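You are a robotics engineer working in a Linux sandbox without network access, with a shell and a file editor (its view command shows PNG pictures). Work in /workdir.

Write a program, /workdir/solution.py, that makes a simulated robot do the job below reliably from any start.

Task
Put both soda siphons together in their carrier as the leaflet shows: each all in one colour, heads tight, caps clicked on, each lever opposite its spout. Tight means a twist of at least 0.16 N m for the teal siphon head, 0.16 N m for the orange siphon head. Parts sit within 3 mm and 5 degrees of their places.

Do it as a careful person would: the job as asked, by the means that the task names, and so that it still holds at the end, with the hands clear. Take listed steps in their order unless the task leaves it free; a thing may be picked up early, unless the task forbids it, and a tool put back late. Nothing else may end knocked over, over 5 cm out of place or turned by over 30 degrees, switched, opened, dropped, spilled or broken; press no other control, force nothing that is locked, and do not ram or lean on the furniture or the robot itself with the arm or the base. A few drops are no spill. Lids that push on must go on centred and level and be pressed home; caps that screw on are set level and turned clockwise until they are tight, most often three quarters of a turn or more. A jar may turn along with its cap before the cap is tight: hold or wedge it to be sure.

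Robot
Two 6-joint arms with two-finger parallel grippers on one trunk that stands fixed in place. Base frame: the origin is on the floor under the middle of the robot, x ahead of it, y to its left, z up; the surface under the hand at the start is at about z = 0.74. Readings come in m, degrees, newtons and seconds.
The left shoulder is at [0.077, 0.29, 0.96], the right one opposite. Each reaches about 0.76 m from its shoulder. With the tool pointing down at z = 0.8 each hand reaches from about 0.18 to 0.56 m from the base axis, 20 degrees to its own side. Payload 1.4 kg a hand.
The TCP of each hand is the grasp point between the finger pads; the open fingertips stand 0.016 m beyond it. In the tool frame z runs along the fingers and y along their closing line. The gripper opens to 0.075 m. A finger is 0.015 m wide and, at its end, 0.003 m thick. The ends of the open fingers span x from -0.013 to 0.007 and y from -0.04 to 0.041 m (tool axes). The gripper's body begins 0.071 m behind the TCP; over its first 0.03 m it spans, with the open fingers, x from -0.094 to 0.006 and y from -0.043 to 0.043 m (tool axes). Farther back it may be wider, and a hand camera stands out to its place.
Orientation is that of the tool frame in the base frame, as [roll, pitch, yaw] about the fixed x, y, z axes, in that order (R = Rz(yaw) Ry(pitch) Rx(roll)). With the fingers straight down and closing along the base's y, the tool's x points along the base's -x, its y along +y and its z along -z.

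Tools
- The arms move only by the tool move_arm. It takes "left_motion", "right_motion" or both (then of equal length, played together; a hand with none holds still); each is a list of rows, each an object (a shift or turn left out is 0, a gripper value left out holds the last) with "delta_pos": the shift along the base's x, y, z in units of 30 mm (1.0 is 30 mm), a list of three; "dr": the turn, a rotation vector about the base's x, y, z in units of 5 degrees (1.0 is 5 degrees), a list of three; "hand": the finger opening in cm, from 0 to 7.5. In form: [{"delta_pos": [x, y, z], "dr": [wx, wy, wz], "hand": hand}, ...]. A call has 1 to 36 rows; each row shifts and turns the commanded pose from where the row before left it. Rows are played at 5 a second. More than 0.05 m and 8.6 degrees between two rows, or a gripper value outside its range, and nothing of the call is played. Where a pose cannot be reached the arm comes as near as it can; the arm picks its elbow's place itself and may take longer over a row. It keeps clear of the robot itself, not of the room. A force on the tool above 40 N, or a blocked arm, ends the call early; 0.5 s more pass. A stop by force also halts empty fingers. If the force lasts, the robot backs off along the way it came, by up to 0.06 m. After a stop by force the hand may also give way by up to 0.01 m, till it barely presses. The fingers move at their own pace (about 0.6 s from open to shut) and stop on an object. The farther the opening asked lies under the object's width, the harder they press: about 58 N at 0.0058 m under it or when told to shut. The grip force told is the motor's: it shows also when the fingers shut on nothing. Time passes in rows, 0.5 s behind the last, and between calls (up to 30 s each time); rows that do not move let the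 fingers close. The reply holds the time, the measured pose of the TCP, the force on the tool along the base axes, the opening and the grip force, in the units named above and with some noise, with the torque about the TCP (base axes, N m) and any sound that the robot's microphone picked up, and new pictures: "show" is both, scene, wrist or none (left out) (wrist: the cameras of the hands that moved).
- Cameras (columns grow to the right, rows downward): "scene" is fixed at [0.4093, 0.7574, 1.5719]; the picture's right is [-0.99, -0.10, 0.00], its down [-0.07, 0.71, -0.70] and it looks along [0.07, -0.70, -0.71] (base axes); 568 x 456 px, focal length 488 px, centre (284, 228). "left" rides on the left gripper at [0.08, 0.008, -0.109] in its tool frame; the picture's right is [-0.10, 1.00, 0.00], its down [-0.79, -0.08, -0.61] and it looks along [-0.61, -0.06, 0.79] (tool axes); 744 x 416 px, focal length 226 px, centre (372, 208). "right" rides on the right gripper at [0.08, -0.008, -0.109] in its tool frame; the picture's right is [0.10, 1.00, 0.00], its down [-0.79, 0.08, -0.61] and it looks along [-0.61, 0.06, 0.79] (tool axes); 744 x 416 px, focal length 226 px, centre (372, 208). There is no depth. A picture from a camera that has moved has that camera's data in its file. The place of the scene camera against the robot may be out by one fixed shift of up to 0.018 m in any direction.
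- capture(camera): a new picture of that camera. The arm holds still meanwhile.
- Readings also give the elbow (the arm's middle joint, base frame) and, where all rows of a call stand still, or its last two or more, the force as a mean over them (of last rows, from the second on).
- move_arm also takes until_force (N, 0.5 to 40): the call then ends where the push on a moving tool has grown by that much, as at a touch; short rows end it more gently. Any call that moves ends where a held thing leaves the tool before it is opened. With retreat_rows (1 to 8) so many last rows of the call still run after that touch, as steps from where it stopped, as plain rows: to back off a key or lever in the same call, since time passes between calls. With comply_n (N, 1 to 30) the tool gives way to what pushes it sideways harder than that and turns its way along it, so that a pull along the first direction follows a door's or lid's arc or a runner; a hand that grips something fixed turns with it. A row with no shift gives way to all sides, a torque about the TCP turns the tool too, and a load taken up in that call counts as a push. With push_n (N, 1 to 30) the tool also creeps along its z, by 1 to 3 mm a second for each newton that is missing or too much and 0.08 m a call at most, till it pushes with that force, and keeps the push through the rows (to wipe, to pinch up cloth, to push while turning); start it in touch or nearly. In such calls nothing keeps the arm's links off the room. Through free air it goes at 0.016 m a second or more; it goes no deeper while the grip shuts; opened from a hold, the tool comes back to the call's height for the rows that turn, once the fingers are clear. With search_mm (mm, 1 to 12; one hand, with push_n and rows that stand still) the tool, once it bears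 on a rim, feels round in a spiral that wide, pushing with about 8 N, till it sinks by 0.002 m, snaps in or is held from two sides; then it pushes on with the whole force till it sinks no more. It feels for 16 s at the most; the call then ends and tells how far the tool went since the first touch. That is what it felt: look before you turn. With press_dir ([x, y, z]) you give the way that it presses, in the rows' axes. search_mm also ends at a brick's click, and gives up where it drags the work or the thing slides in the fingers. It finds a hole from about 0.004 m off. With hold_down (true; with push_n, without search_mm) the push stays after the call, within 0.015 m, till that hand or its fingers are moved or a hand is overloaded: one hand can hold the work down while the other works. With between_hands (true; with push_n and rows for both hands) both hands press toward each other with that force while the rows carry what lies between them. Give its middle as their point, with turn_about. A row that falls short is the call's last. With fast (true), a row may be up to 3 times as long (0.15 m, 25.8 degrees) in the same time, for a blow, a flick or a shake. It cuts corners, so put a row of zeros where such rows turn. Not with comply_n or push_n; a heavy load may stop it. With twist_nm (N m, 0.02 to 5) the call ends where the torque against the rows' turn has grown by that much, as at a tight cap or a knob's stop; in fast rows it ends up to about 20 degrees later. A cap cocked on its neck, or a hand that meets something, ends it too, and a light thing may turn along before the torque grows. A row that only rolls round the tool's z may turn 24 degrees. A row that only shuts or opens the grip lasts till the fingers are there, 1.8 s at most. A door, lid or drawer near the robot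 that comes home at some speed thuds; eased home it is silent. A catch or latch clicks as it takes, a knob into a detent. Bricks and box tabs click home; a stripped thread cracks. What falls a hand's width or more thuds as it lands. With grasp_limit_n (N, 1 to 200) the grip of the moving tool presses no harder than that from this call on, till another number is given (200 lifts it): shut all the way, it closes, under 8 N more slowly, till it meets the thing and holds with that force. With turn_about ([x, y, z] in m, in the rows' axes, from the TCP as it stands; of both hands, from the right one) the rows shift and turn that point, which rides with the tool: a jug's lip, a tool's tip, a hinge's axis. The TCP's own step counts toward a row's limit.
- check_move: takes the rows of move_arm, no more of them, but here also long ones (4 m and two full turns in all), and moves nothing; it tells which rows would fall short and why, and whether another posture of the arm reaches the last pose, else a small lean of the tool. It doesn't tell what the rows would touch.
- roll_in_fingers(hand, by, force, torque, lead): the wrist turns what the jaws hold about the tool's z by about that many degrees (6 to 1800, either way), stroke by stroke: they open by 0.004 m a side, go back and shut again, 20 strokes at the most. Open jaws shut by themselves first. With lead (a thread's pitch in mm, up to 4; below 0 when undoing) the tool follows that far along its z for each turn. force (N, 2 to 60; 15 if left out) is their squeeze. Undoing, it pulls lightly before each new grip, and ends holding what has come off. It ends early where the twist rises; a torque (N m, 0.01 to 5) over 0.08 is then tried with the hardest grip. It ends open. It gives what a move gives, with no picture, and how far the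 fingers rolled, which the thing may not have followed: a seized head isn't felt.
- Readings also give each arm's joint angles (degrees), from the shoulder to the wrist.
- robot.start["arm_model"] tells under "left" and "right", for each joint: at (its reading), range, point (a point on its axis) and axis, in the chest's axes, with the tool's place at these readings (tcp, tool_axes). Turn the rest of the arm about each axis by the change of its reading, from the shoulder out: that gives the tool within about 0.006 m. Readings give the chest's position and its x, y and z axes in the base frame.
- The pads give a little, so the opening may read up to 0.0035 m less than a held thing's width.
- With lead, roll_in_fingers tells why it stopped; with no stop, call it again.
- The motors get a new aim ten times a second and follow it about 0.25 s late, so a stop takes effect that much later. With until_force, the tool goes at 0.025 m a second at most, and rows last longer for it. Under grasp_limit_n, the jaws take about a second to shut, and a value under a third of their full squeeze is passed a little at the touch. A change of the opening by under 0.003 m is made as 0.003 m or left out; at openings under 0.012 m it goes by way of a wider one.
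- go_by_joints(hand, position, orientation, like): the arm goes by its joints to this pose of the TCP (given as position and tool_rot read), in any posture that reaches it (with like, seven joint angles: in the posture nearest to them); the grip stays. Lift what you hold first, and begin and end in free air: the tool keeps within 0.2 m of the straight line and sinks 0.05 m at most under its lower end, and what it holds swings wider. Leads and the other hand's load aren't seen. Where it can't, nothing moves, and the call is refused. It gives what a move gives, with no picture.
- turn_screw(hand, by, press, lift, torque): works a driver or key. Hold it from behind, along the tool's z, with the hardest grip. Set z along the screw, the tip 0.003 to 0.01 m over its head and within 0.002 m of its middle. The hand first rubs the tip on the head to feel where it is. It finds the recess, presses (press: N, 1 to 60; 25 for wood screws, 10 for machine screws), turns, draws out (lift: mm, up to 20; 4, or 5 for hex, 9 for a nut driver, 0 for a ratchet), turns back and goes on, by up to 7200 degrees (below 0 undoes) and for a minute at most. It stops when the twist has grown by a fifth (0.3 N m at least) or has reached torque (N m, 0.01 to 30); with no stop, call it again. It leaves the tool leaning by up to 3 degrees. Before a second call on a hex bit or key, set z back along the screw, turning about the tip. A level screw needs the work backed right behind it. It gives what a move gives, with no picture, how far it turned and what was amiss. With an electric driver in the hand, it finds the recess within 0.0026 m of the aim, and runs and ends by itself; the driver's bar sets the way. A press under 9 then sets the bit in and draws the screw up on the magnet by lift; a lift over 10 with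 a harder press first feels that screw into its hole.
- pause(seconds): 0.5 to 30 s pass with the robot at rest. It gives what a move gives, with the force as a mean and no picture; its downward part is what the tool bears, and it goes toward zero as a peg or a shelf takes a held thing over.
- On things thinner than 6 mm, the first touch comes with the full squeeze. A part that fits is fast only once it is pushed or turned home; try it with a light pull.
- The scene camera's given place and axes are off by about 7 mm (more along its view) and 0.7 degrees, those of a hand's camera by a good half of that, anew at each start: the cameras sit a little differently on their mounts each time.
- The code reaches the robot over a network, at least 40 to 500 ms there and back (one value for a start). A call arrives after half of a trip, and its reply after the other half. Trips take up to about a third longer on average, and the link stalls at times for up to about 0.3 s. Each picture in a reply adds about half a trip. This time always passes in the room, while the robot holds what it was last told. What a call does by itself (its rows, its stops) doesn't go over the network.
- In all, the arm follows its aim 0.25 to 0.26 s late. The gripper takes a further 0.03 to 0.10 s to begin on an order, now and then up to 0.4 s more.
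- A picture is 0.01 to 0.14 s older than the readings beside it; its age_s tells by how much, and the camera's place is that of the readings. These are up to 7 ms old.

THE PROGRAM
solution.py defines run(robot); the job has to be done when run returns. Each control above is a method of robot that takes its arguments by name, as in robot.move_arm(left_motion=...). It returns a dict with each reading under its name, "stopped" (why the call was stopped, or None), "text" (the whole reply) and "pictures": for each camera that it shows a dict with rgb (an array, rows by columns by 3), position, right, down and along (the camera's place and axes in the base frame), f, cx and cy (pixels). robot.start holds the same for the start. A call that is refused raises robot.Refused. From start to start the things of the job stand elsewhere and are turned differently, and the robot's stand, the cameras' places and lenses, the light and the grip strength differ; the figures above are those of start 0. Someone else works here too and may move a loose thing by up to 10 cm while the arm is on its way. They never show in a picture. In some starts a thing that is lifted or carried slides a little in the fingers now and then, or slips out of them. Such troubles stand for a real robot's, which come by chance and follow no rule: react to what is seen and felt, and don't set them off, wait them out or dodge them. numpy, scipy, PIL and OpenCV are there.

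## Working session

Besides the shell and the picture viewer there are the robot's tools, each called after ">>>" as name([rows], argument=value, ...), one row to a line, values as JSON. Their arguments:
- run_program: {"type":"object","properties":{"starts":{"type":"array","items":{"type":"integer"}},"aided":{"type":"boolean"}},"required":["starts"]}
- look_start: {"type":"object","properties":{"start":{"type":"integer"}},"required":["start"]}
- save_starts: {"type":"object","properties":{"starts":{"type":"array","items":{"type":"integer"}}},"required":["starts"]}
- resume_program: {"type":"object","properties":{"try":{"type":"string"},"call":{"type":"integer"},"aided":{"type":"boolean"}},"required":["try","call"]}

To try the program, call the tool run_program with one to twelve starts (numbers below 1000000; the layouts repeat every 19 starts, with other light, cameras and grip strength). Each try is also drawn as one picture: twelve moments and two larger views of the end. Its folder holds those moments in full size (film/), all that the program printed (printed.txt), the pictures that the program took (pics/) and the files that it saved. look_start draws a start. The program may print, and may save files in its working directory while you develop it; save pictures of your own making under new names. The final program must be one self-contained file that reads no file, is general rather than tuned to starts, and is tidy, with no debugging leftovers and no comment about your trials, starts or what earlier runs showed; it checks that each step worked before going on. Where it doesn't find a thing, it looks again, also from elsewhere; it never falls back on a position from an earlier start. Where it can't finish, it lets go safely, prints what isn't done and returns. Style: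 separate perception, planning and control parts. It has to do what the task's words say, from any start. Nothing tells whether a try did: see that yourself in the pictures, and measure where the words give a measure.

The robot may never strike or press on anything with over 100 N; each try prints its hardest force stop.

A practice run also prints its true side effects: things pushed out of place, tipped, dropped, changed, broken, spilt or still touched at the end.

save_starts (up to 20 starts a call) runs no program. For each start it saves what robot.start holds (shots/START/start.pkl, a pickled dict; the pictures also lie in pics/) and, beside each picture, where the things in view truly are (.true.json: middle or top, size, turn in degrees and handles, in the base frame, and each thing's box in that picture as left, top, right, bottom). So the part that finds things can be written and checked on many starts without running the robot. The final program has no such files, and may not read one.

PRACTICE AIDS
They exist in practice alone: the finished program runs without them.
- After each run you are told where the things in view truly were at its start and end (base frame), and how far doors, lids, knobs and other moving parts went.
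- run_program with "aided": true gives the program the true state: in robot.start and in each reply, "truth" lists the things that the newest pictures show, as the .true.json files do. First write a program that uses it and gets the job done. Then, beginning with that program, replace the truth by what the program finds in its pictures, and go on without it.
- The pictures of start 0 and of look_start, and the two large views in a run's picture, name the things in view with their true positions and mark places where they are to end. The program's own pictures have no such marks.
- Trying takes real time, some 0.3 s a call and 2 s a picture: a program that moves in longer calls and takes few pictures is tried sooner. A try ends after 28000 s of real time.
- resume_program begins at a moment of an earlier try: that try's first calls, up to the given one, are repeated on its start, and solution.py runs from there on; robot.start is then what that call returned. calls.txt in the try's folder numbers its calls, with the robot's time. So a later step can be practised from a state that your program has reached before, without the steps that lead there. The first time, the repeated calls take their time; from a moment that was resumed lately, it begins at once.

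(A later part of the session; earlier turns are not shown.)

```bash
cd /workdir && cat src/debug.py src/parts.py src/find.py
```

```text
# ---- development only
import pickle, time, traceback, sys, os, json
np.set_printoptions(precision=2, suppress=True, linewidth=200)
DEV = json.load(open('/workdir/dev.json'))
class Log:
    f = open('log.txt', 'w', buffering=1); data = open('log.pkl', 'wb'); calls = 0; clock = 0; depth = 0; worker = None; looks = 0
def note(*a): print(f'{Log.calls:4d} {Log.clock:6.1f} ' + '  ' * Log.depth + ' '.join(str(x) for x in a), file=Log.f)
def record(*a): pickle.dump((Log.calls, *a), Log.data); Log.data.flush()
def mmdeg(v): return np.array2string(np.asarray(v) / six(MM, DEG), precision=1, floatmode='fixed')
def snapshot(k):
    w = k.world; frames = [w.cameras['scene'], *w.things, *w.hands.values()]
    return dict(x=w.belief.x.copy(), P=w.belief.P.copy(), balances=w.balances, edge=w.table_edge,
                things=[dict(local=t.local, parent=None if t.parent is None else frames.index(t.parent), found=t.found, missed=t.missed, upset=t.upset, pinched=t.pinched, play=t.play) for t in w.things],
                steps=[(st.tries, {n: v for n, v in st.action.args[0].__dict__.items() if not isinstance(v, (Thing, Joint))}, w.things.index(getattr(st.action.args[0], 'part', w.carrier))) for st in getattr(k, 'all_steps', [])],
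                cams={n: c.local for n, c in w.cameras.items()},
                hands={s: dict(reading=h.reading, causes=h.causes, gap=h.gap, last_way=h.last_way) for s, h in w.hands.items()},
                arms={h.side: {n: np.copy(v) if isinstance(v, np.ndarray) else v for n, v in a.__dict__.items() if n not in ('robot', 'world', 'hand')} for h, a in k.arms.items()})
def restore(k, s):
    w = k.world; frames = [w.cameras['scene'], *w.things, *w.hands.values()]
    w.belief.x, w.belief.P, w.balances = s['x'].copy(), s['P'].copy(), s['balances']
    w.table_edge = s.get('edge', -0.7)
    for t, d in zip(w.things, s['things']):
        t.__dict__.update(d); t.parent = None if d['parent'] is None else frames[d['parent']]
    for n, c in w.cameras.items(): c.local = s['cams'][n]
    for st, (tries, d, i) in zip(k.steps() if s.get('steps') else [], s.get('steps', [])):
        st.tries = tries; st.action.args[0].__dict__.update(d)
        if hasattr(st.action.args[0], 'part'): st.action.args[0].part = w.things[i]
    for n, h in w.hands.items():
        h.__dict__.update(s['hands'][n]); k.arms[h].__dict__.update({a: b for a, b in s['arms'][n].items() if a != 'burden' and not (a in ('leads', 'kicks') and abs(b).max() < 0.2)})
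def records(run):
    f = open(f'/workdir/runs/{run}/log.pkl', 'rb')
    while True:
        try: yield pickle.load(f)
        except Exception: return
class Spy:
    def __init__(s, robot): s.robot, s.start, s.Refused, s.truth = robot, robot.start, robot.Refused, None
    def __getattr__(s, name):
        def call(**k):
            out = getattr(s.robot, name)(**k)
            Log.calls += 1; Log.clock = out.get('clock', Log.clock); s.truth = out.get('truth', s.truth)
            extra = [l for l in out['text'].split('\n') if l and not l.startswith(('left_', 'right_', 'chest', 'clock', 'left joints', 'right joints', 'stops so far'))]
            extra = [l for l in extra if not l.startswith('truth')]
            if extra and name != 'capture': note('  TEXT', extra)
            record('call', name, k, {n: v for n, v in out.items() if n != 'pictures'})
            return out
        return call
def traced(cls, name, say=lambda *a, **k: '', after=None):
    f = getattr(cls, name)
    def g(*a, **k):
        s = say(*a, **k)
        if s is not None: note(name, s)
        Log.depth += s is not None
        try: r = f(*a, **k)
        except Setback as e:
            if not hasattr(e, 'told'): e.told = 1; note('SETBACK', e)
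            raise
        finally: Log.depth -= s is not None
        if after: after(r, *a, **k)
        return r
    setattr(cls, name, g)
def legsay(k, part, leg): return f'{part.name} {leg.hand.side} lean {math.degrees(math.acos(-leg.grasp[2, 2])):.0f} at {leg.place[:3, 3]} q {np.round(leg.hand.readings_for(leg.tool) / DEG)}'
_view_of = World.view_of
def view_of(w, name, picture):
    v = _view_of(w, name, picture); v.picture = picture; return v
World.view_of = view_of
_track = World.track
def track(w, view):
    before = snapshot(Log.worker); c0 = view.camera.T; T0 = {t: inverse(c0) @ t.T for t in w.known()}
    r = _track(w, view)
    record('look', view.name, before, w.belief.x.copy(), {**view.picture, 'rgb': cv2.imencode('.png', view.picture['rgb'])[1]})
    c1 = view.camera.T
    jump = lambda t: norm(carry(T0[t], t.shape.middle) - carry(inverse(c1), t.middle)) / MM
    note('look', view.name, 'cam', '%.1fmm %.2fdeg' % (norm(c1[:3, 3] - c0[:3, 3]) / MM, norm(rotation_vector(c1 @ inverse(c0))) / DEG),
         ' '.join(f'{t.colour[0]}{t.kind}:{s.length:.0f}/{10 * min(s.coloured, .94):.0f}{10 * min(s.edged, .94):.0f}' + (f'^{jump(t):.1f}' if jump(t) > 1 else '') for t, s in r.items() if s.length > 25),
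         *[f'MISSED:{t.name}' for t in w.known() if t.missed])
    return r
World.track = track
_run, _pulse = Arm.run, Arm.pulse
def run_(a, path, *x, **k):
    q0 = a.hand.reading; leads = a.leads.copy(); _run(a, path, *x, **k)
    record('run', a.hand.side, q0, path, a.hand.reading, leads, a.burden[2])
    note('run', a.hand.side, len(path), 'rows miss', np.round((a.hand.reading - path[-1]) / DEG, 1), mmdeg(mismatch(forward(path[-1]), forward(a.hand.reading))))
def pulse_(a, turns):
    q0 = a.hand.reading; kicks = a.kicks.copy(); _pulse(a, turns)
    record('pulse', a.hand.side, q0, turns, a.hand.reading, kicks, a.leads.copy(), a.burden[2])
    if DEV.get('pulses'): note('pulse', turns / DEG, '->', (a.hand.reading - q0) / DEG)
Arm.run, Arm.pulse = run_, pulse_
_trim = Arm.trim
def trim_(a, tool, tolerance, point=None, axes=np.eye(3), **k):
    n = Log.calls; held = np.zeros(3) if point is None else carry(inverse(a.hand.T), point)
    e = lambda: mmdeg(a.error(tool, carry(a.hand.T, held), tolerance, axes)[0] * tolerance)
    e0 = e(); r = _trim(a, tool, tolerance, point, axes, **k); note('trim', Log.calls - n, 'calls', e0, '->', e(), r); return r
Arm.trim = trim_
traced(Arm, 'fingers', lambda *a, **k: None, lambda r, a, *x, **k: note('fingers', x, f'{a.hand.gap / MM:.1f}'))
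traced(Handler, 'take', legsay); traced(Handler, 'set_down', legsay); traced(Handler, 'recover'); traced(Handler, 'put_aside'); traced(Handler, 'take_anyhow', lambda k, p: p.name)
traced(Scout, 'shows_in', lambda k, p, s, *a: f'{p.name} in {s.name}', lambda r, *a: note('shows', r))
traced(Scout, 'search', lambda k, t: t.name); traced(Scout, 'park', lambda k, h: h.side); traced(Scout, 'survey', after=lambda r, k: compare(k))
traced(Scout, 'watch', lambda k, h, *a, **kw: h.side, lambda r, k, h, p, **kw: note('watching', r, 'from', (h.camera.T[:3, 3] - p.mean(0)) / MM))
traced(Finder, 'candidates', lambda *a: None, lambda r, f, t, *a: note('find', t.name, [f'{a:.2f}/{math.degrees(angle_between(T[:3, 2], UP)):.0f}' for T, a, v in r], r[0][0][:3, 3] if r else None))
traced(Finder, 'trial', lambda *a: None, lambda r, f, t, T, v: note('trial', f'{r:.2f}', T[:3, 2]))
traced(Fitter, 'look_at_joint', lambda *a: None, lambda r, k, h, j, *a: note('OFFSET', mmdeg(j.offset()), '+-', mmdeg(j.part.doubt(j.base, j.part.T[:3, 3]))))
traced(Fitter, 'line_up', lambda k, h, j, *a: f'{h.side} q {np.round(h.reading / DEG)}')
traced(Fitter, 'enter', lambda *a: '', lambda r, k, h, j, *a: note('entered', mmdeg(j.offset())))
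traced(Fitter, 'push_home', lambda *a: '', lambda r, k, h, j, *a: note('home', mmdeg(j.offset())))
traced(Fitter, 'confirm', lambda *a: '', lambda r, k, j, *a: note('confirmed', r, mmdeg(j.offset()), [(t['centre'], t['tilt'], t['yaw'], t['foot_top_z'][0]) for t in k.robot.truth or [] if t['name'].endswith(j.part.kind) and norm(np.array(t['centre'][:2]) - j.part.T[:2, 3]) < 0.045]))
traced(Assembler, 'stroke', lambda *a, **kw: None, lambda r, k, t, s, angle, push, **kw: note('STROKE', f'{angle / DEG:.0f} push {push} Mz {r:.2f} turned {t.turned / DEG:.0f} height {t.height() / MM:.1f} spin {heading(t.head.T[:2, 0]) / DEG:.0f}', yaws(k, t.head.colour)))
traced(Assembler, 'sweep_for', lambda *a: None, lambda s, *a: note('sweep', s.hand.side, s.first / DEG, s.last / DEG))
_check_spin = Scout.check_spin
def check_spin(k, t, n, **kw):
    T = t.T; r = _check_spin(k, t, n, **kw); d = heading((inverse(T) @ t.T)[:2, 0]) / DEG
    note('RESPUN', t.name, round(d, 1), 'now', round((heading(t.T[:2, 0]) / DEG + 270) % 360 - 180, 1), r, yaws(k, t.colour))
    return r
Scout.check_spin = check_spin
def yaws(k, colour): return [(t['name'].split()[-1], t['yaw'], t['foot_top_z'][0]) for t in k.robot.truth or [] if t['name'].startswith(colour)]
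def compare(k): note('FOUND', f'edge {k.world.table_edge:.3f} vs {k.world.carrier.T[1, 3] - 0.64:.3f}', *[f'{t.colour[0]}{t.kind}' + (np.array2string(t.middle[:2], precision=3) if t.found else '??') for t in k.world.things])
_steps = Assembler.steps
def steps_(k):
    if not hasattr(k, 'all_steps'): k.all_steps = _steps(k)
    return k.all_steps
Assembler.steps = steps_
_attempt = Assembler.attempt
def attempt_(k, action, recovering):
    f = getattr(action, 'func', action); a = getattr(action, 'args', ()); what = a and (getattr(a[0], 'part', None) or a[0].head)
    name = f.__name__ + (' ' + what.name if what else '')
    if f.__name__ == 'g': name = 'survey'
    if name in ('survey', 'clear_the_way') and DEV.get('resume'): return True
    record('step', name, snapshot(k)); note('STEP', name)
    if DEV.get('stop') and DEV['stop'].replace('_', ' ') in name: raise SystemExit
    def action(action=action):
        try: action()
        except ValueError: note('VALUEERROR', traceback.format_exc()); raise
    Log.depth = 1; r = _attempt(k, action, recovering); Log.depth = 0; Log.last = name
    Log.setbacks = getattr(Log, 'setbacks', 0) + (not r)
    if Log.setbacks >= int(DEV.get('setbacks', 99)): raise SystemExit
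    return r
Assembler.attempt = attempt_
START = os.getcwd().split('start')[-1]
def wanted(option, kind): return f'{START}:{kind}' in DEV.get(option, '').split(',')
_take = Handler.take
def take_(k, part, leg):
    _take(k, part, leg)
    if part.parent not in k.arms: return
    if wanted('spin', part.kind) and not hasattr(Log, 'spun'):
        Log.spun = True; note('SPINNING'); part.put(part.T @ turn('z', 14 * DEG), part.parent)
    if wanted('drop', part.kind) and not hasattr(Log, 'dropped' + part.kind):
        setattr(Log, 'dropped' + part.kind, 1); arm, hand = k.arms[leg.hand], leg.hand; gap = arm.grip_gap; note('DROPPING', part.name)
        if part.kind == 'tube': arm.glide(shift(-0.02, 0.09 * np.sign(hand.T[1, 3] - k.world.carrier.T[1, 3])) @ hand.T)
        else: arm.glide(shift(z=0.03) @ hand.T)
        arm.fingers(hand.gap + 0.01); arm.fingers(0, 20); arm.grip_gap = gap; arm.check_grip()
Handler.take = take_
_init = Scout.__init__
def init_(k, robot):
    Log.worker = k; _init(k, robot)
Scout.__init__ = init_
def resumed(robot):
    """The assembler as it was at that call of that run."""
    name, call = DEV['resume'].split(':'); call = int(call); start = snap = None
    for r in records(name):
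        if r[1] == 'start': start = r[2]
        if r[0] <= call and r[1] in ('look', 'step', 'mark'): snap = r[3] if r[1] == 'look' else r[-1]; at = r[0]
    now, robot.start = robot.start, start; record('start', start)
    k = Assembler(robot); restore(k, snap); Log.calls, Log.clock = call, now['clock']; robot.truth = now.get('truth')
    note('RESUMED', name, call, 'snapshot of', at, [np.round((h.joints_in(now) - h.reading) / DEG, 1) for h in k.arms])
    return k
def mark(k, label=''): note('MARK', label); record('mark', label, snapshot(k))
def truth(k, *names):
    for t in k.robot.truth or []:
        if any(n in t['name'] for n in names): note('TRUTH', t['name'], t['centre'], 'yaw', t['yaw'], 'tilt', t['tilt'], t['foot_top_z'], {n: v for n, v in t.items() if n not in ('name', 'centre', 'yaw', 'tilt', 'foot_top_z', 'size')})
_main = run
def run(robot):
    t0 = time.time(); robot = Spy(robot); note('BEGIN', time.strftime('%X'), os.getcwd(), 'layout', int(START) % 19 if START.isdigit() else START)
    try:
        if DEV.get('resume'): k = resumed(robot)
        else: record('start', robot.start); k = None
        if DEV.get('script'): exec(open('/workdir/' + DEV['script']).read(), globals()); script(k or Assembler(robot))
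        elif k: k.work()
        else: _main(robot)
    except SystemExit: pass
    except Exception:
        s = traceback.format_exc(); note(s); print(s[-200:])
    note('END', time.strftime('%X'))
    print(f'{getattr(Log, "last", 0)}: {Log.calls} calls, {Log.clock:.0f} s, real {time.time() - t0:.0f} s, cpu {time.process_time():.0f} s, {__import__("resource").getrusage(0).ru_maxrss // 1024} MB')
# ======================================================================================
# Models: the parts and the robot
# ======================================================================================

POCKET_Y, POCKET_FLOOR, STAND_HOLE, STAND_FLOOR = 0.062, 0.012, 0.032, 0.008
PROFILES = {
    'bottle': [(0, 0), (35.2, 0), (37.9, 3), (37.9, 78), (37, 87), (34, 95), (28.5, 102), (20.7, 108), (15.8, 114), (15.8, 138),
               (14.7, 139), (14.7, 153.6), (14, 155), (9.2, 155), (9.2, 10), (0, 10)],
    'seal': [(4.5, 0), (7.5, 0), (8.7, 2), (8.7, 7), (13.5, 7), (13.5, 15), (5.8, 15), (4.5, 13.5)],
    'tube': [(0, 0), (4, 0), (4, 130), (9, 130), (9, 142), (0, 142)],
    'head': [(15.4, 0), (20.6, 0), (20.6, 30.9), (17.7, 35.5), (16.6, 37.8), (16.6, 46.3), (12.6, 46.3), (12.6, 55.8), (6.5, 55.8),
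             (6.5, 37), (15.4, 37)],
    'pin': [(0, 0), (5.2, 0), (5.8, 1.1), (5.8, 21.4), (7.8, 21.4), (7.8, 30.9), (7.4, 32), (0, 32)],
    'cap': [(13, 0), (16.8, 0), (16.8, 22.2), (11.9, 27.1), (0, 27.1), (0, 23), (13, 23)],
}
SPOUT = [(17, 0, 31.1), (33, 0, 33.4), (44.6, 0, 27.3), (48, 0, 16.2)]
LEVER = [(-13, 20.1), (-30.7, 21.1), (-45.5, 12.5)]
LEAFLET = (420, 297, 27)
# How a part can rest on the table, the usual way first: its lean from upright, and the turns about its own axis that go with it.
RESTS = {'carrier': [(0, None)], 'stand': [(0, None)], 'bottle': [(0, None), (90, [0])], 'seal': [(0, None), (180, None), (90, [0])],
         'tube': [(87.8, [0])], 'head': [(90, [75, -75]), (107, [69, -69]), (0, None)], 'pin': [(0, None), (180, None), (85, [0])],
         'cap': [(0, None), (180, None), (90, [105, -105, 15, -15])]}
ROUND = ('bottle', 'seal', 'tube', 'pin')
WEIGHTS = {'bottle': 1.0, 'seal': 0, 'tube': 0, 'head': 0.4, 'pin': 0.2, 'cap': 0.1}


def part_shape(kind, colour):
    """A part stands on z = 0; a head's spout points along x, and a cap's lever the other way."""
    if kind == 'carrier':
        pockets = [Lathe(colour, [(0, 12), (39.4, 12), (39.4, 45), (0, 45)], shift(y=y)) for y in (POCKET_Y, -POCKET_Y)]
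        return Shape([box(colour, (-55, 55), (-122, 122), (0, 45))], pockets)
    if kind == 'stand':
        return Shape([box(colour, (-55, 55), (-35, 35), (0, 8)), box(colour, (-55, 55), (-20, 20), (8, 58))])
    if kind == 'leaflet':
        w, h, lean = LEAFLET
        return Shape([box(colour, (0, 4), (-w / 2, w / 2), (0, h), turn('y', lean * DEG))])
    solids = [Lathe(colour, PROFILES[kind])]
    if kind == 'head':
        solids += [rod('steel', a, b, 3.7) for a, b in zip(SPOUT, SPOUT[1:])]
    if kind == 'cap':
        solids += [Hull('steel', [(x, y, z + t) for x, z in ends for y in (-5, 5) for t in (0, 3)]) for ends in zip(LEVER, LEVER[1:])]
    return Shape(solids)


def resting(shape, lean, spin=0.0):
    """The pose of a shape that rests on the table, with the middle of its axis over the origin."""
    T = turn('y', lean * DEG) @ turn('z', spin * DEG) @ shift(z=-shape.middle[2])
    return shift(z=TABLE - carry(T, shape.solids[0].skin)[:, 2].min()) @ T


# Cuts through a finger: z, the far edge's x, and the thickness at the near and the far edge.
FINGER = [(16, -4.4, 2.2, 2.2), (12, -9.7, 3, 3), (-11, -27, 7.05, 4), (-27, -40, 13.7, 7), (-40, -57, 19, 12), (-51, -82, 23.5, 18)]
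FINGER_NEAR = 6.2


def finger_shape(sign):
    cuts = [[(x, sign * y, z) for x, thick in ((FINGER_NEAR, near), (far_x, far)) for y in (0, thick)] for z, far_x, near, far in FINGER]
    return Shape([Hull('black', a + b) for a, b in zip(cuts, cuts[1:])] + [box('black', (-88, 6), (0, sign * 23.5), (-68, -51))])


FINGERS = {sign: finger_shape(sign) for sign in (1, -1)}
PALM = Shape([box('black', (-94, 6), (-46, 46), (-101, -62)), rod('black', (-44, 0, -200), (-44, 0, -101), 32)])
CAMERA_BODY = Shape([box('black', (-12, 12), (-15, 15), (-31, 0), shift(0.08, 0, -0.109) @ turn('y', -37.7 * DEG)),
                     rod('black', (-20, 0, -135), (88, 0, -125), 9)])
WALL = Shape([box('paint', (-400, 1200), (-200, -20), (600, 1600))])
# The arm's links as rods: the joint that carries one, its ends and its radius.
RODS = [(1, (0, 0, 20), (0, 0, 300), 48), (2, (-25, 0, 58), (245, 0, 60), 40), (3, (0, 0, -100), (0, 0, 30), 40),
        (3, (0, 0, -74), (85, 0, -74), 34)]
LINKS = [(joint, Shape([rod('black', a, b, radius)])) for joint, a, b, radius in RODS]
# ======================================================================================
# Perception: finding things
# ======================================================================================

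TABLE_X, TABLE_WIDTH = (0.17, 0.95), 1.33
HIGHLIGHT = cv2.getStructuringElement(cv2.MORPH_ELLIPSE, (27, 27))  # gaps in a glossy thing's colour, at the scale of matching


class Finder:
    """Looks for things on the table in some views, wherever nothing else is known to be."""
    CLEAR_SPIN, NUDGES = 15, np.arange(-3.75, 4, 0.5) * DEG

    def __init__(self, world, views):
        self.world, self.views = world, views
        for view in views:
            view.T = view.camera.T

    def uncovered(self, view, thing):
        """255 where the picture shows neither the robot nor another known thing."""
        cover = view.robot_cover.copy()
        for other in self.world.things:
            if other.rides_on(thing) and other.colour not in GREYS:
                cover[view.masks[other.colour] > 127] = 255
            elif other in self.world.known() and other not in (thing, self.world.leaflet):
                view.paint(cover, other.shape.solids, other.T)
        return 255 - cv2.dilate(cover, np.ones((3, 3), np.uint8))

    @staticmethod
    def match(view, free, thing, T, slack):
        """Slides the silhouette up to `slack` pixels over its colour: the best score, the share in view, the slide."""
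        pixels, depths = view.project(carry(T, thing.shape.skin[::7]))
        if not view.shows(pixels, depths).any() or depths.min() < 0.03:
            return 0.0, 0.0, np.zeros(2)
        extent = np.ptp(pixels, axis=0)
        scale = min(3.0, 44 / extent.max())
        corner, size = pixels.min(0) - 6 / scale, (extent * scale).astype(int) + 13
        inside = np.zeros(size[::-1], np.uint8)
        view.paint(inside, [s for s in thing.shape.solids if s.colour == thing.colour], T, corner, scale, 1)
        ring = cv2.dilate(inside, np.ones((7, 7), np.uint8)) - inside
        pad = int(slack * scale) + 1
        warp = np.column_stack([np.eye(2) * scale, (0.5 - corner) * scale - 0.5 + pad])
        mask, free = (cv2.warpAffine(image, warp, tuple(size + 2 * pad)) / np.float32(255) for image in (view.patches(thing.colour), free))
        if thing.colour not in GREYS:
            mask = (mask + cv2.morphologyEx(mask, cv2.MORPH_CLOSE, HIGHLIGHT) * 3) / 4
        seen = cv2.matchTemplate(free, inside.astype(np.float32), cv2.TM_CCORR)
        scores = cv2.matchTemplate(mask * free, (2.0 * inside - 0.8 * ring).astype(np.float32), cv2.TM_CCORR) - seen
        best, area = np.unravel_index(scores.argmax(), scores.shape), max(1, inside.sum())
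        weight = min(1.0, math.sqrt(area) / scale / 20)
        return weight * scores[best] / area, weight * seen[best] / area, (np.array(best[::-1]) - pad) / scale

    def possible(self, view, point):
        leaflet = self.world.leaflet
        back = inverse(leaflet.T)
        return (TABLE_X[0] < point[0] < TABLE_X[1] and -0.06 < point[1] - self.world.table_edge < TABLE_WIDTH
                and not (leaflet.found and leaflet.shape.hides(carry(back, [point]), carry(back, view.T[:3, 3]))[0]))

    def guesses(self, view, free, thing, near):
        """For each patch of the thing's colour and each way to rest, the poses that fit the patch best."""
        patches = cv2.morphologyEx((view.patches(thing.colour) & free > 127).astype(np.uint8), cv2.MORPH_CLOSE, np.ones((3, 3), np.uint8))
        _, _, stats, middles = cv2.connectedComponentsWithStats(patches)
        for (_, _, width, height, area), pixel in zip(stats[1:], middles[1:]):
            for lean, spins in RESTS[thing.kind][:None if thing.upset else 1]:
                rest = resting(thing.shape, lean, spins[0] if spins else 0)
                spot = view.at_height(pixel, carry(rest, thing.shape.middle)[2])
                span = np.ptp(thing.shape.solids[0].skin, axis=0).mean() * view.f / view.project(spot)[1]
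                if area < max(8, 0.1 * span ** 2) or not self.possible(view, spot) or near and norm(spot[:2] - near[0][:2]) > near[1]:
                    continue
                trials = []
                for yaw in range(0, 360, 4 if thing.kind == 'tube' else 15) if spins else range(0, 180, 6) if thing.kind in ('carrier', 'stand') else [0]:
                    T = shift(*spot[:2]) @ turn('z', yaw * DEG) @ rest
                    score, _, slide = self.match(view, free, thing, T, max(width, height, span) / 2)
                    trials.append((score, pose(view.at_height(pixel + slide, spot[2]) - spot) @ T))
                trials.sort(key=lambda trial: -trial[0])
                yield from (T for score, T in trials[:4] if score > 0.03)

    def agreement(self, frees, thing, T):
        """How well all the views bear out a pose, from -1 to 1."""
        results = [self.match(view, free, thing, T, 1.5 + 2 * MM * view.f / norm(T[:3, 3] - view.T[:3, 3]))
                   for view, free in zip(self.views, frees)]
        return sum(result[0] for result in results) / (0.3 + sum(result[1] for result in results))

    def candidates(self, thing, near):
        """Poses on the table that differ in place or in how the axis points, the best supported first: each with its agreement and its view."""
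        frees = [self.uncovered(view, thing) for view in self.views]
        guesses = [(T, self.agreement(frees, thing, T), view) for view, free in zip(self.views, frees) for T in self.guesses(view, free, thing, near)]
        chosen = []
        for guess in sorted(guesses, key=lambda guess: -guess[1]):
            if all(angle_between(guess[0][:3, 2], T[:3, 2]) > 12 * DEG or norm((guess[0] - T)[:2, 3]) > 0.015 for T, _, _ in chosen):
                chosen.append(guess)
        return [guess for guess in chosen[:16] if guess[1] > 0.6 * chosen[0][1]]

    def place(self, thing, T, view):
        spread = six((6 * MM, 6 * MM, 0), (0, 0, 8 * DEG)) + (abs(T[2, 2]) < 0.5) * six(0.2 * MM, 2 * DEG)
        thing.reset(T, spread, Thing.SLIDES, camera=view.camera)

    def trial(self, thing, T, view):
        """The share of the thing's edges that the views show once it is fitted from this pose."""
        belief, edges = self.world.belief, np.array([0.0, 10.0])
        x, P = belief.x.copy(), belief.P.copy()
        self.place(thing, T, view)
        views = sorted(self.views, key=lambda other: norm(T[:3, 3] - other.T[:3, 3]) / other.f)[:4]
        for other in views:
            self.world.fit(other, [thing])
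        for other in views:
            for sighting in self.world.fit(other, [thing]).values():
                edges += sighting.outline.spacing * np.array([np.sum(sighting.clear / (1 + (sighting.misses / 0.7) ** 2)), len(sighting.outline)])
        belief.x, belief.P, thing.found = x, P, False
        for other in views:
            other.T = other.camera.T
        return edges[0] / edges[1]

    def find(self, thing, near=None):
        """Puts a thing where the views show it. If they only hint at a place, that is returned; `near` is a point and a radius."""
        thing.found = False
        candidates = self.candidates(thing, near)
        good = [(self.with_spin(thing, T), view) for T, agreement, view in candidates if agreement > (0.15 if thing.kind == 'pin' else 0.25)]
        if good:
            small = thing.upset or thing.shape.radius < 0.06
            self.place(thing, *(max(good, key=lambda guess: self.trial(thing, *guess)) if small and len(good) > 1 else good[0]))
        return [carry(T, thing.shape.middle) for T, agreement, _ in candidates[:not good] if agreement > 0.05]

    def spin_scores(self, thing, T, spins):
        """How well the spout or lever lies on edges in the pictures at each of these turns about the axis, and at nudges from it."""
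        metal, body = Shape(thing.shape.solids[1:]), Shape(thing.shape.solids[:1])
        others = [(other.shape, other.T, 0) for other in self.world.known() if other is not thing]
        scores, offsets, poses = np.zeros((len(spins), len(self.NUDGES))), np.arange(-7, 7.1, 0.5), T @ turn('z', spins)
        for view in self.views:
            outlines = [Outline(view, metal, spun, 50) for spun in poses]
            drop_hidden(view, outlines, [(body, T, 0), *others, *view.robot_bodies])
            for row, outline, spun in zip(scores, outlines, poses):
                outline.keep(outline.rim | (thing.kind == 'cap'))
                if len(outline):
                    moves = np.outer(outline.slopes(view, spun)[1] @ adjoint(T)[:, 5], self.NUDGES).clip(-5, 5)
                    places = np.stack(np.broadcast_arrays(2 * (moves - offsets[0]), np.arange(len(outline))[:, None]), -1)
                    row += outline.spacing * (sample(outline.ridges(view, offsets), places) - 0.2).sum(0)
        return scores

    def spin_error(self, thing):
        """By how much a head or cap is turned about its own axis from where it is believed to be, and whether that shows clearly."""
        spins = np.arange(-176, 180, 8) * DEG
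        scores, errors = self.spin_scores(thing, thing.T, spins).ravel(), np.add.outer(spins, self.NUDGES).ravel()
        merits = scores - np.minimum((errors / (2 * DEG)) ** 2, self.CLEAR_SPIN) - abs(errors)
        weights = np.exp((merits - merits.max()) / 3) * (abs(errors - errors[merits.argmax()]) < 10 * DEG)
        error = np.average(errors, weights=weights)
        return error, scores[merits.argmax()] > self.CLEAR_SPIN and np.average((errors - error) ** 2, weights=weights) < (0.7 * DEG) ** 2

    def with_spin(self, thing, T):
        """Completes a pose that was found by colour alone; of two ways round, a fixture keeps the nearer."""
        if thing.kind in ('carrier', 'stand'):
            return T @ turn('z', math.pi * (T[:3, 0] @ thing.T[:3, 0] < 0))
        if thing.kind in ROUND:
            return T
        spins = np.arange(0, 360, 8) * DEG
        if abs(T[2, 2]) < 0.5:
            lean = angle_between(T[:3, 2], UP) / DEG
            spins = np.array(min(RESTS[thing.kind], key=lambda rest: abs(rest[0] - lean))[1]) * DEG
            T = T @ turn('z', math.pi - heading(T[2, :2] * [1, -1]))
        return T @ turn('z', spins[self.spin_scores(thing, T, spins).max(1).argmax()])

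    def leaflet_pose(self):
        """The pose at which the leaflet's rim has light paper inside and something darker outside."""
        width, height, lean = LEAFLET
        t = np.linspace(0.03, 0.97, 10)[:, None]
        corners = np.array([(0, -width / 2, 0), (0, -width / 2, height), (0, width / 2, height), (0, width / 2, 0)]) * MM
        sides = list(zip(corners, np.roll(corners, -1, 0)))
        rim = np.vstack([a + t * (b - a) for a, b in sides])
        outward = np.repeat([unit(np.cross(b - a, (-1, 0, 0))) for a, b in sides], len(t), 0)
        best, spans = np.array([0.75, 0, 0]), np.array([0.2, 0.5, 40 * DEG])
        for step in (0.02, 0.008, 0.003):
            trials = best + np.array(list(itertools.product(*(np.arange(-s, s + 1e-6, d) for s, d in zip(spans, np.array([1, 1, 4]) * step)))))
            poses = shift(trials[:, 0], trials[:, 1], TABLE) @ turn('z', trials[:, 2]) @ turn('y', lean * DEG)
            scores = np.zeros(len(trials))
            for view in self.views:
                light = cv2.GaussianBlur(view.light, (0, 0), 1.5)
                (inner, depths), (outer, _) = (view.project(carry(poses, rim + sign * step * outward)) for sign in (-0.7, 0.7))
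                clear = view.shows(inner, depths) & view.shows(outer, depths) & (sample(view.robot_cover, outer) == 0)
                inner, outer = sample(light, inner), sample(light, outer)
                scores += (clear * (inner > 110) * (np.clip((inner - outer) / 35, -1, 1) - 0.3)).sum(1) - 0.3 * (clear * (inner <= 110)).sum(1)
            best, spans = trials[scores.argmax()], np.array([2, 2, 8]) * step
        return shift(best[0], best[1], TABLE) @ turn('z', best[2])

    def table_edge(self):
        """The y at which the light table gives way to the dark wall, or None if that isn't in view."""
        ys, xs = np.arange(-0.95, -0.4, 0.004), np.arange(0.26, 0.85, 0.02)
        scores = np.zeros(len(ys))
        for view in self.views:
            strips = np.stack(np.broadcast_arrays(xs, np.append(ys + 0.015, ys - 0.015)[:, None], TABLE), -1)
            pixels, depths = view.project(strips)
            clear = np.logical_and(*np.split(view.shows(pixels, depths) & (sample(view.robot_cover, pixels) == 0), 2))
            inner, outer = np.split(sample(view.rgb, pixels).mean(-1), 2)
            scores += (clear * np.clip((inner - outer) / (inner + 1), -0.4, 0.4)).sum(1) / (0.2 + abs(view.T[1, 3] + 0.6))
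        return ys[scores.argmax()] if scores.max() > 3 else None
```

```bash
cd /workdir && cat src/geometry.py | sed -n 1,185p; cat t37.py t66.py t7.py t16.py t71.py t75.py
```

```text
"""Puts two soda siphons together in their carrier, step by step as the leaflet shows.

Models      rigid poses, the arms' kinematics, and the shapes of the parts and the hands
Perception  one joint estimate of the things' poses and the arms' errors, fitted to every picture
Planning    grasps, places to take hold anew, viewpoints and free paths
Control     moves that allow for soft, sticking joints
The job     the leaflet's steps, each checked before the next

Lengths are in metres (outlines of shapes in millimetres) and angles in radians.
"""
import contextlib
import functools
import itertools
import math

import cv2
import numpy as np
from scipy import ndimage
from scipy.linalg import block_diag
from scipy.sparse.csgraph import dijkstra
from scipy.spatial import ConvexHull
from scipy.spatial.transform import Rotation

MM, DEG = 0.001, math.pi / 180
UP = np.array([0.0, 0.0, 1.0])
TABLE = 0.74
norm = np.linalg.norm


# ======================================================================================
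# Models: poses
# ======================================================================================

def unit(v):
    return np.asarray(v, float) / (norm(v, axis=-1, keepdims=True) + 1e-12)


def wrap(angle):
    return (angle + math.pi) % (2 * math.pi) - math.pi


def pose(p=(0, 0, 0), R=np.eye(3)):
    """A 4 x 4 pose, or an array of them."""
    T = np.zeros(np.broadcast_shapes(np.shape(p)[:-1], np.shape(R)[:-2]) + (4, 4))
    T[..., :3, :3], T[..., :3, 3], T[..., 3, 3] = R, p, 1
    return T


def shift(x=0.0, y=0.0, z=0.0):
    return pose(np.stack(np.broadcast_arrays(x, y, z), -1))


def turn(axis, angle):
    """The pose that turns about the 'x', 'y' or 'z' axis."""
    i, j = {'x': (1, 2), 'y': (2, 0), 'z': (0, 1)}[axis]
    T = np.tile(np.eye(4), np.shape(angle) + (1, 1))
    T[..., i, i] = T[..., j, j] = np.cos(angle)
    T[..., j, i], T[..., i, j] = np.sin(angle), -np.sin(angle)
    return T


def inverse(T):
    R = np.swapaxes(T[..., :3, :3], -1, -2)
    return pose(-(R @ T[..., :3, 3:])[..., 0], R)


def carry(T, points):
    """One point or a list of points, moved by one pose or by each of an array of poses."""
    points = np.asarray(points, float)
    return points @ np.swapaxes(T[..., :3, :3], -1, -2) + (T[..., None, :3, 3] if points.ndim > 1 else T[..., :3, 3])


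def displacement(twist):
    return pose(twist[..., :3], Rotation.from_rotvec(twist[..., 3:]).as_matrix())


def rotation_vector(T):
    return Rotation.from_matrix(T[..., :3, :3]).as_rotvec()


def adjoint(T):
    """Takes a twist (shift, turn) from the frame T to the frame that T is given in."""
    A = np.zeros((6, 6))
    A[:3, :3] = A[3:, 3:] = T[:3, :3]
    A[:3, 3:] = np.cross(T[:3, 3], T[:3, :3].T).T
    return A


def about(point, T):
    """The motion T, made about a point instead of the origin."""
    return pose(point) @ T @ pose(-np.asarray(point))


def along(a, b):
    """A pose at a whose z axis points to b."""
    z = unit(np.subtract(b, a))
    x = unit(np.cross([0, 1, 0] if abs(z[1]) < 0.9 else [1, 0, 0], z))
    return pose(a, np.column_stack([x, np.cross(z, x), z]))


def between(A, B, fractions):
    """Poses on the straight way from A to B."""
    t = np.asarray(fractions, float)[:, None]
    R = Rotation.from_rotvec(t * rotation_vector(B @ inverse(A))).as_matrix() @ A[:3, :3]
    return pose(A[:3, 3] * (1 - t) + B[:3, 3] * t, R)


def mismatch(A, B):
    """The shift and the turn that take the pose A to B."""
    return np.concatenate([B[..., :3, 3] - A[..., :3, 3], rotation_vector(B @ inverse(A))], -1)


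def heading(v):
    return math.atan2(v[1], v[0])


def angle_between(a, b):
    return math.acos(np.clip(unit(a) @ unit(b), -1, 1))


# ======================================================================================
# Models: kinematics of one arm, in the frame of its foot
# ======================================================================================

FEET = {'left': (0.06, 0.3, 0.96), 'right': (0.06, -0.3, 0.96)}
SHOULDER, UPPER_ARM, FOREARM, WRIST = 0.02, 0.264, (0.245, 0.06), 0.074
WRIST_TO_TOOL = turn('y', math.pi) @ shift(0.044, 0, 0.1663)
JOINT_LOW = np.array([-140, -88, 28, -88, -88, -118]) * DEG
JOINT_HIGH = np.array([140, 118, 175, 88, 88, 118]) * DEG


def tool_pose(point, bearing, tilt, roll=0.0):
    """The fingers lean by `tilt` from straight down toward `bearing` and are rolled about themselves."""
    return pose(point) @ turn('z', bearing) @ turn('y', math.pi - np.asarray(tilt)) @ turn('z', roll)


def joint_frames(q):
    """The frames of the six joints and, last, of the tool."""
    q = np.moveaxis(q, -1, 0)
    steps = [turn('z', q[0]), shift(x=SHOULDER) @ turn('y', q[1]), shift(z=UPPER_ARM) @ turn('y', q[2] - math.pi / 2),
             shift(FOREARM[0], 0, FOREARM[1]) @ turn('y', q[3] - math.pi / 2), shift(z=-WRIST) @ turn('x', q[4]),
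             turn('z', q[5]), WRIST_TO_TOOL]
    return np.stack(list(itertools.accumulate(steps, np.matmul)), -3)


def forward(q):
    return joint_frames(q)[..., 6, :, :]


def joint_axes(frames):
    return frames[range(6), :3, [2, 1, 1, 1, 0, 2]]


def joint_twists(frames, point):
    """How a point on the tool shifts and turns for each joint's turn, as columns."""
    axes = joint_axes(frames)
    return np.hstack([np.cross(axes, point - frames[:6, :3, 3]), axes]).T


def joints_for(T):
    """The joint angles that put the tool at T, or NaN where it is out of reach."""
    W = T @ inverse(WRIST_TO_TOOL)
    x, y, z = np.moveaxis(W[..., :3, 3], -1, 0)
    yaw = np.arctan2(y, x)
    c, s = np.cos(yaw)[..., None], np.sin(yaw)[..., None]
    ahead, aside = c * W[..., 0, :3] + s * W[..., 1, :3], c * W[..., 1, :3] - s * W[..., 0, :3]
    pitch = np.arctan2(ahead[..., 2], W[..., 2, 2])
    r, h = np.hypot(x, y) - SHOULDER + WRIST * np.sin(pitch), z + WRIST * np.cos(pitch)
    fore = math.hypot(*FOREARM)
    cosine = (r * r + h * h - UPPER_ARM ** 2 - fore ** 2) / (2 * UPPER_ARM * fore)
    bend = np.arccos(np.where(abs(cosine) <= 1, cosine, np.nan))
    shoulder = np.arctan2(r, h) - np.arctan2(fore * np.sin(bend), UPPER_ARM + fore * cosine)
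    elbow = bend + math.pi / 2 - math.atan2(*FOREARM)
    return np.stack([yaw, shoulder, elbow, wrap(pitch + math.pi - shoulder - elbow),
                     -np.arcsin(aside[..., 2].clip(-1, 1)), np.arctan2(aside[..., 0], aside[..., 1])], -1)


def weight_torques(q):
    """About what the arm's own weight puts on each joint, in N m."""
    frames = joint_frames(q)
    at = frames[:, :3, 3]
    middles = np.array([at[0], (at[1] + at[2]) / 2, (at[2] + at[3]) / 2, (at[3] + at[4]) / 2, at[4],
                        carry(frames[6], (-0.039, 0, -0.086))])
    weights = np.outer([0, 1.3, 1.0, 0.45, 0.35, 0.6], -9.81 * UP)
    return np.array([axis @ np.cross(middles[j:] - at[j], weights[j:]).sum(0) for j, axis in enumerate(joint_axes(frames))])
exec(open('/workdir/t16.py').read().split('if __na'+'me__')[0])
for k in range(19):
    w=load(k);t0=time.time()
    siphons = [(part.shape, w.carrier.T @ shift(0, y, POCKET_FLOOR + z), 0) for y in (POCKET_Y, -POCKET_Y) for part, z in ((w.bottles[0], 0), (w.heads[0], Thread.SEAT))]
    out=[]
    for part in (*w.seals,*w.heads,*w.pins,*w.caps):
        if not part.found: continue
        leg=any_take(w,part,siphons)
        if leg is None:
            leg=any_take(w,part);out.append(part.name+':BLOCKED->'+('NONE' if leg is None else 'makeshift' if leg.makeshift else 'proper'))
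        elif leg.makeshift: out.append(part.name+':makeshift')
    print(k,f'{time.time()-t0:.1f}s',out,flush=True)
"""every rest of every kind: is there a chain to the goal, and how long does planning take"""
exec(open('/workdir/dev.py').read())
r=Run('029_start49');r.at(int(os.environ.get('CALL',730)));w=r.w
for h in w.hands.values(): h.take(parking_posture(w,h))
rng=np.random.default_rng(1)
for kind in sys.argv[1:]:
    part={'cap':w.caps,'head':w.heads,'pin':w.pins,'seal':w.seals,'tube':w.tubes,'bottle':w.bottles}[kind][1]
    B=w.bottles[1].T
    h,rise={'seal':(.148,.035),'tube':(.033,.155),'head':(.154,.05),'pin':(.181,.045),'cap':(.1913,.05),'bottle':(0,.063)}[kind]
    later={'bottle':'bottle seal tube head pin cap','seal':'seal tube head pin cap','tube':'tube head pin cap','head':'head pin cap','pin':'pin cap','cap':'cap'}[kind].split()
    saved=[(t,t.found) for t in w.things]
    for t in w.things:
        if t is not part and t.kind in later and norm(t.T[:2,3]-B[:2,3])<0.03: t.found=False
    G=w.heads[1].T@shift(z=0.0463) if kind=='cap' else B@shift(z=h)
    goals=G[None] if kind=='cap' else G@turn('z',SPINS)
    for lean,spins in RESTS[kind]:
        for spin in spins or [0]:
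            out=[]
            for k in range(4):
                xy=[(0.36,0.0),(0.45,0.3),(0.4,-0.08),(0.55,0.15)][k];yaw=rng.uniform(0,6.28)
                part.reset(shift(*xy)@turn('z',yaw)@resting(part.shape,lean,spin),np.zeros(6),Thing.SLIDES);part.upset=True
                t0=time.time();T=Transfer(w,part,goals,(0.045,rise))
                if T.easiest_take() is None: out.append(f'NOTAKE({time.time()-t0:.0f}s)');continue
                leg=T.best_leg()
                if leg is None or T.total>6: T=Transfer(w,part,goals,(0.045,rise),table_poses(w,part));leg=T.best_leg()
                if leg is None: out.append(f'NONE({time.time()-t0:.0f}s,{T.checked.sum()})');continue
                legs=[T.leg(e) for e in T.chain]
                out.append(''.join(a.hand.side[0].upper()+f'{math.degrees(math.acos(-a.grasp[2,2])):.0f}>{math.degrees(math.acos(np.clip(b.place[2,2],-1,1))):.0f} ' for a,b in zip(legs[::2],legs[1::2]))+f'({T.total:.0f},{time.time()-t0:.0f}s,{T.checked.sum()})')
            print(kind,lean,spin,' | '.join(out),flush=True)
    for t,f in saved: t.found=f
    part.reset(G,np.zeros(6),Thing.SLIDES)
exec(open('/workdir/dev.py').read())
SEAT={'seal':(.148,.035),'tube':(.033,.155),'head':(.154,.05),'pin':(.181,.045),'cap':(.1913,.05)}
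for k in map(int,sys.argv[1:]):
    st=pickle.load(open(f'shots/{k}/start.pkl','rb'));t0=time.time()
    TR={}
    for n in('scene','left','right'):
        for t in json.load(open(f'shots/{k}/pics/000_{n}.true.json'))['things']: TR[t['name'],tuple(t['centre'])]=t
    w=World(st);seed(w,TR.values())
    if not w.leaflet.found:
        V=[w.view_of(n,st['pictures'][n]) for n in w.cameras]
        for v in V: w.remember(v)
        w.leaflet.reset(Finder(w,V).leaflet_pose(),np.zeros(6),Thing.SLIDES)
    out=[]
    for group in (w.bottles,w.seals,w.tubes,w.heads,w.pins,w.caps):
        if group[0].kind in('seal','tube','pin'): group.sort(key=lambda t:-t.T[1,3])
        for i,part in enumerate(group):
            B=w.carrier.T@shift(0,POCKET_Y*(1-2*i),POCKET_FLOOR)
            h,rise=SEAT.get(part.kind,(0,.063))
            G=B@shift(z=h)@turn('z',math.pi)
            goals=G[None] if part.kind=='cap' else G@turn('z',SPINS)
            def fin():
                if part.kind=='head':
                    part.reset(G@shift(z=-0.009),np.zeros(6),Thing.SLIDES);s=find_sweep(w,part)
                    out.append('NOSWEEP!!' if s is None else f'[{s.hand.side[0]}{s.first/DEG:.0f},{s.last/DEG:.0f}]')
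                else: part.reset(G,np.zeros(6),Thing.SLIDES)
            if not part.found: out.append(f'{part.kind}?');fin();continue
            rises=({'tube':.075,'bottle':.06}.get(part.kind,.045),rise)
            t1=time.time()
            T=Transfer(w,part,goals,rises)
            if T.easiest_take() is None: out.append(f'{part.kind}:NOTAKE!!');fin();continue
            leg=T.best_leg()
            if leg is None or T.total>6: T=Transfer(w,part,goals,rises,table_poses(w,part));leg=T.best_leg()
            if leg is None: out.append(f'{part.kind}:NONE!!');fin();continue
            legs=[T.leg(e) for e in T.chain]
            out.append(f'{part.kind}:'+''.join(l.hand.side[0].upper()+f'{math.degrees(math.acos(-l.grasp[2,2])):.0f}' for l in legs[::2])+f'({T.total:.1f}'+(f',{time.time()-t1:.0f}s)' if time.time()-t1>2 else ')'))
            fin()
    print(k,f'{time.time()-t0:.0f}s',f'{__import__("resource").getrusage(0).ru_maxrss // 1024}MB',' '.join(out),flush=True)
exec(open('/workdir/dev.py').read())
SEAT={'seal':(.148,.035),'tube':(.033,.155),'head':(.145,.05),'pin':(.181,.045),'cap':(.1913,.05)}
def load(k):
    st=pickle.load(open(f'shots/{k}/start.pkl','rb'));TR={}
    for n in('scene','left','right'):
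        for t in json.load(open(f'shots/{k}/pics/000_{n}.true.json'))['things']: TR[t['name'],tuple(t['centre'])]=t
    w=World(st);seed(w,TR.values())
    if not w.leaflet.found:
        V=[w.view_of(n,st['pictures'][n]) for n in w.cameras]
        for v in V: w.remember(v)
        w.leaflet.reset(Finder(w,V).leaflet_pose(),np.zeros(6),Thing.SLIDES)
    return w
def upto(k,kind,idx):
    w=load(k)
    for group in (w.bottles,w.seals,w.tubes,w.heads,w.pins,w.caps):
        if group[0].kind in('seal','tube','pin'): group.sort(key=lambda t:-t.T[1,3])
        for i,part in enumerate(group):
            B=w.carrier.T@shift(0,POCKET_Y*(1-2*i),POCKET_FLOOR);h,rise=SEAT.get(part.kind,(0,.063));G=B@shift(z=h)@turn('z',math.pi)
            if (part.kind,i)==(kind,idx): return w,part,(G[None] if part.kind=='cap' else G@turn('z',SPINS)),rise
            part.reset(G,np.zeros(6),Thing.SLIDES)
def why(T,station,n=6):
    w=T.world;E=np.nonzero(T.station==station)[0];print('  station',station,len(E),'edges');res=[]
    for e in E[np.argsort(T.cost[E])][:150]:
        leg=T.leg(e);R=leg.hand.readings_for(shift(z=np.linspace(0.004,leg.rise,4))@leg.tool)
        c={t.name:clearance(leg.hand,R,leg.width+OPENING,[(t.shape,t.T,0.01 if t is w.leaflet else 0)]).min() for t in w.known() if t is not T.part}
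        c['room']=clearance(leg.hand,R,leg.width+OPENING,[]).min()-1e-6;c['self']=clearance(leg.hand,R,leg.width+OPENING,[(T.part.shape,leg.place,-0.003)]).min()
        m=min(c,key=c.get);res.append((c[m],m,leg))
    for c,m,leg in sorted(res,key=lambda r:-r[0])[:n]: print(f'    {c/MM:.1f} {m}',leg.hand.side,f'lean {math.degrees(math.acos(-leg.grasp[2,2])):.0f} tilt {angle_between(leg.tool[:3,2],-UP)/DEG:.0f} bearing {heading(leg.tool[:2,2])/DEG:.0f}',np.round(leg.hand.readings_for(leg.tool)/DEG))
if __name__=='__main__':
  for k,kind,i,s in ((3,'cap',1,1),(10,'cap',0,1),(3,'head',1,0),(13,'head',1,0),(14,'cap',1,0),(5,'cap',0,0),(8,'head',1,0),(18,'pin',0,0)):
    w,part,goals,rise=upto(k,kind,i)
    print(k,part.name,np.round(part.middle,3),'axis',part.T[:3,2],'x',part.T[:3,0],'carrier',w.carrier.T[:2,3],'leaflet',w.leaflet.T[:2,3],heading(w.leaflet.T[:2,0])/DEG)
    why(Transfer(w,part,goals,(0.045,rise)),s,4)
exec(open('/workdir/dev.py').read())
P=[];R=[]
for d in sorted(glob.glob('runs/02[79]_start*')):
    for r in records(d[5:]):
        if r[1]=='pulse': P.append((d,r[0],r[2],*r[3:]))
        if r[1]=='run': R.append((d,r[0],r[2],r[3],r[4],r[5],r[6]))
pickle.dump((P,R),open('/tmp/pulses.pkl','wb'));print(len(P),len(R))
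exec(open('/workdir/dev.py').read())
P,R=pickle.load(open('/tmp/pulses.pkl','rb'))
q0=np.array([p[3] for p in P]);want=np.array([p[4] for p in P])/DEG;got=(np.array([p[5] for p in P])-q0)/DEG;call=np.array([p[1] for p in P])
K=np.array([p[6] for p in P]);L=np.array([p[7] for p in P]);fr=np.array([Arm.FRICTION[0]+Arm.FRICTION[1]*abs(weight_torques(q)) for q in q0])/DEG
early=call<330
for j in range(6):
    s=f'j{j} '
    for lo,hi in ((0.001,0.1),(0.1,0.2),(0.2,0.35),(0.35,0.6),(0.6,3)):
        m=early&(abs(want[:,j])>lo)&(abs(want[:,j])<=hi);g=got[m,j]*np.sign(want[m,j])
        if m.sum()>3: s+=f'| w{abs(want[m,j]).mean():.2f} n{m.sum()} got {np.percentile(g,[10,50,90])} '
    m=early&(want[:,j]==0);s+=f'| unasked {np.percentile(abs(got[m,j]),[50,90,99])}'
    print(s)
# the elbow's answer against the kick's size, by what the shoulder does
j=2;A=np.where(want[:,j]>0,K[:,0,j],-K[:,1,j])+2.4*np.sqrt(abs(want[:,j])/fr[:,j]);g=got[:,j]*np.sign(want[:,j])
for name,mm in (('alone',want[:,1]==0),('same way',want[:,1]*want[:,2]>0),('against',want[:,1]*want[:,2]<0)):
    s=name+' '
    for lo,hi in ((0,1.3),(1.3,1.6),(1.6,1.9),(1.9,2.2),(2.2,2.6),(2.6,9)):
        m=early&mm&(want[:,j]!=0)&(A>lo)&(A<=hi)
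        if m.sum()>3: s+=f'| A{A[m].mean():.1f} n{m.sum()} {np.percentile(g[m],[10,50,90])} '
    print(s)
```

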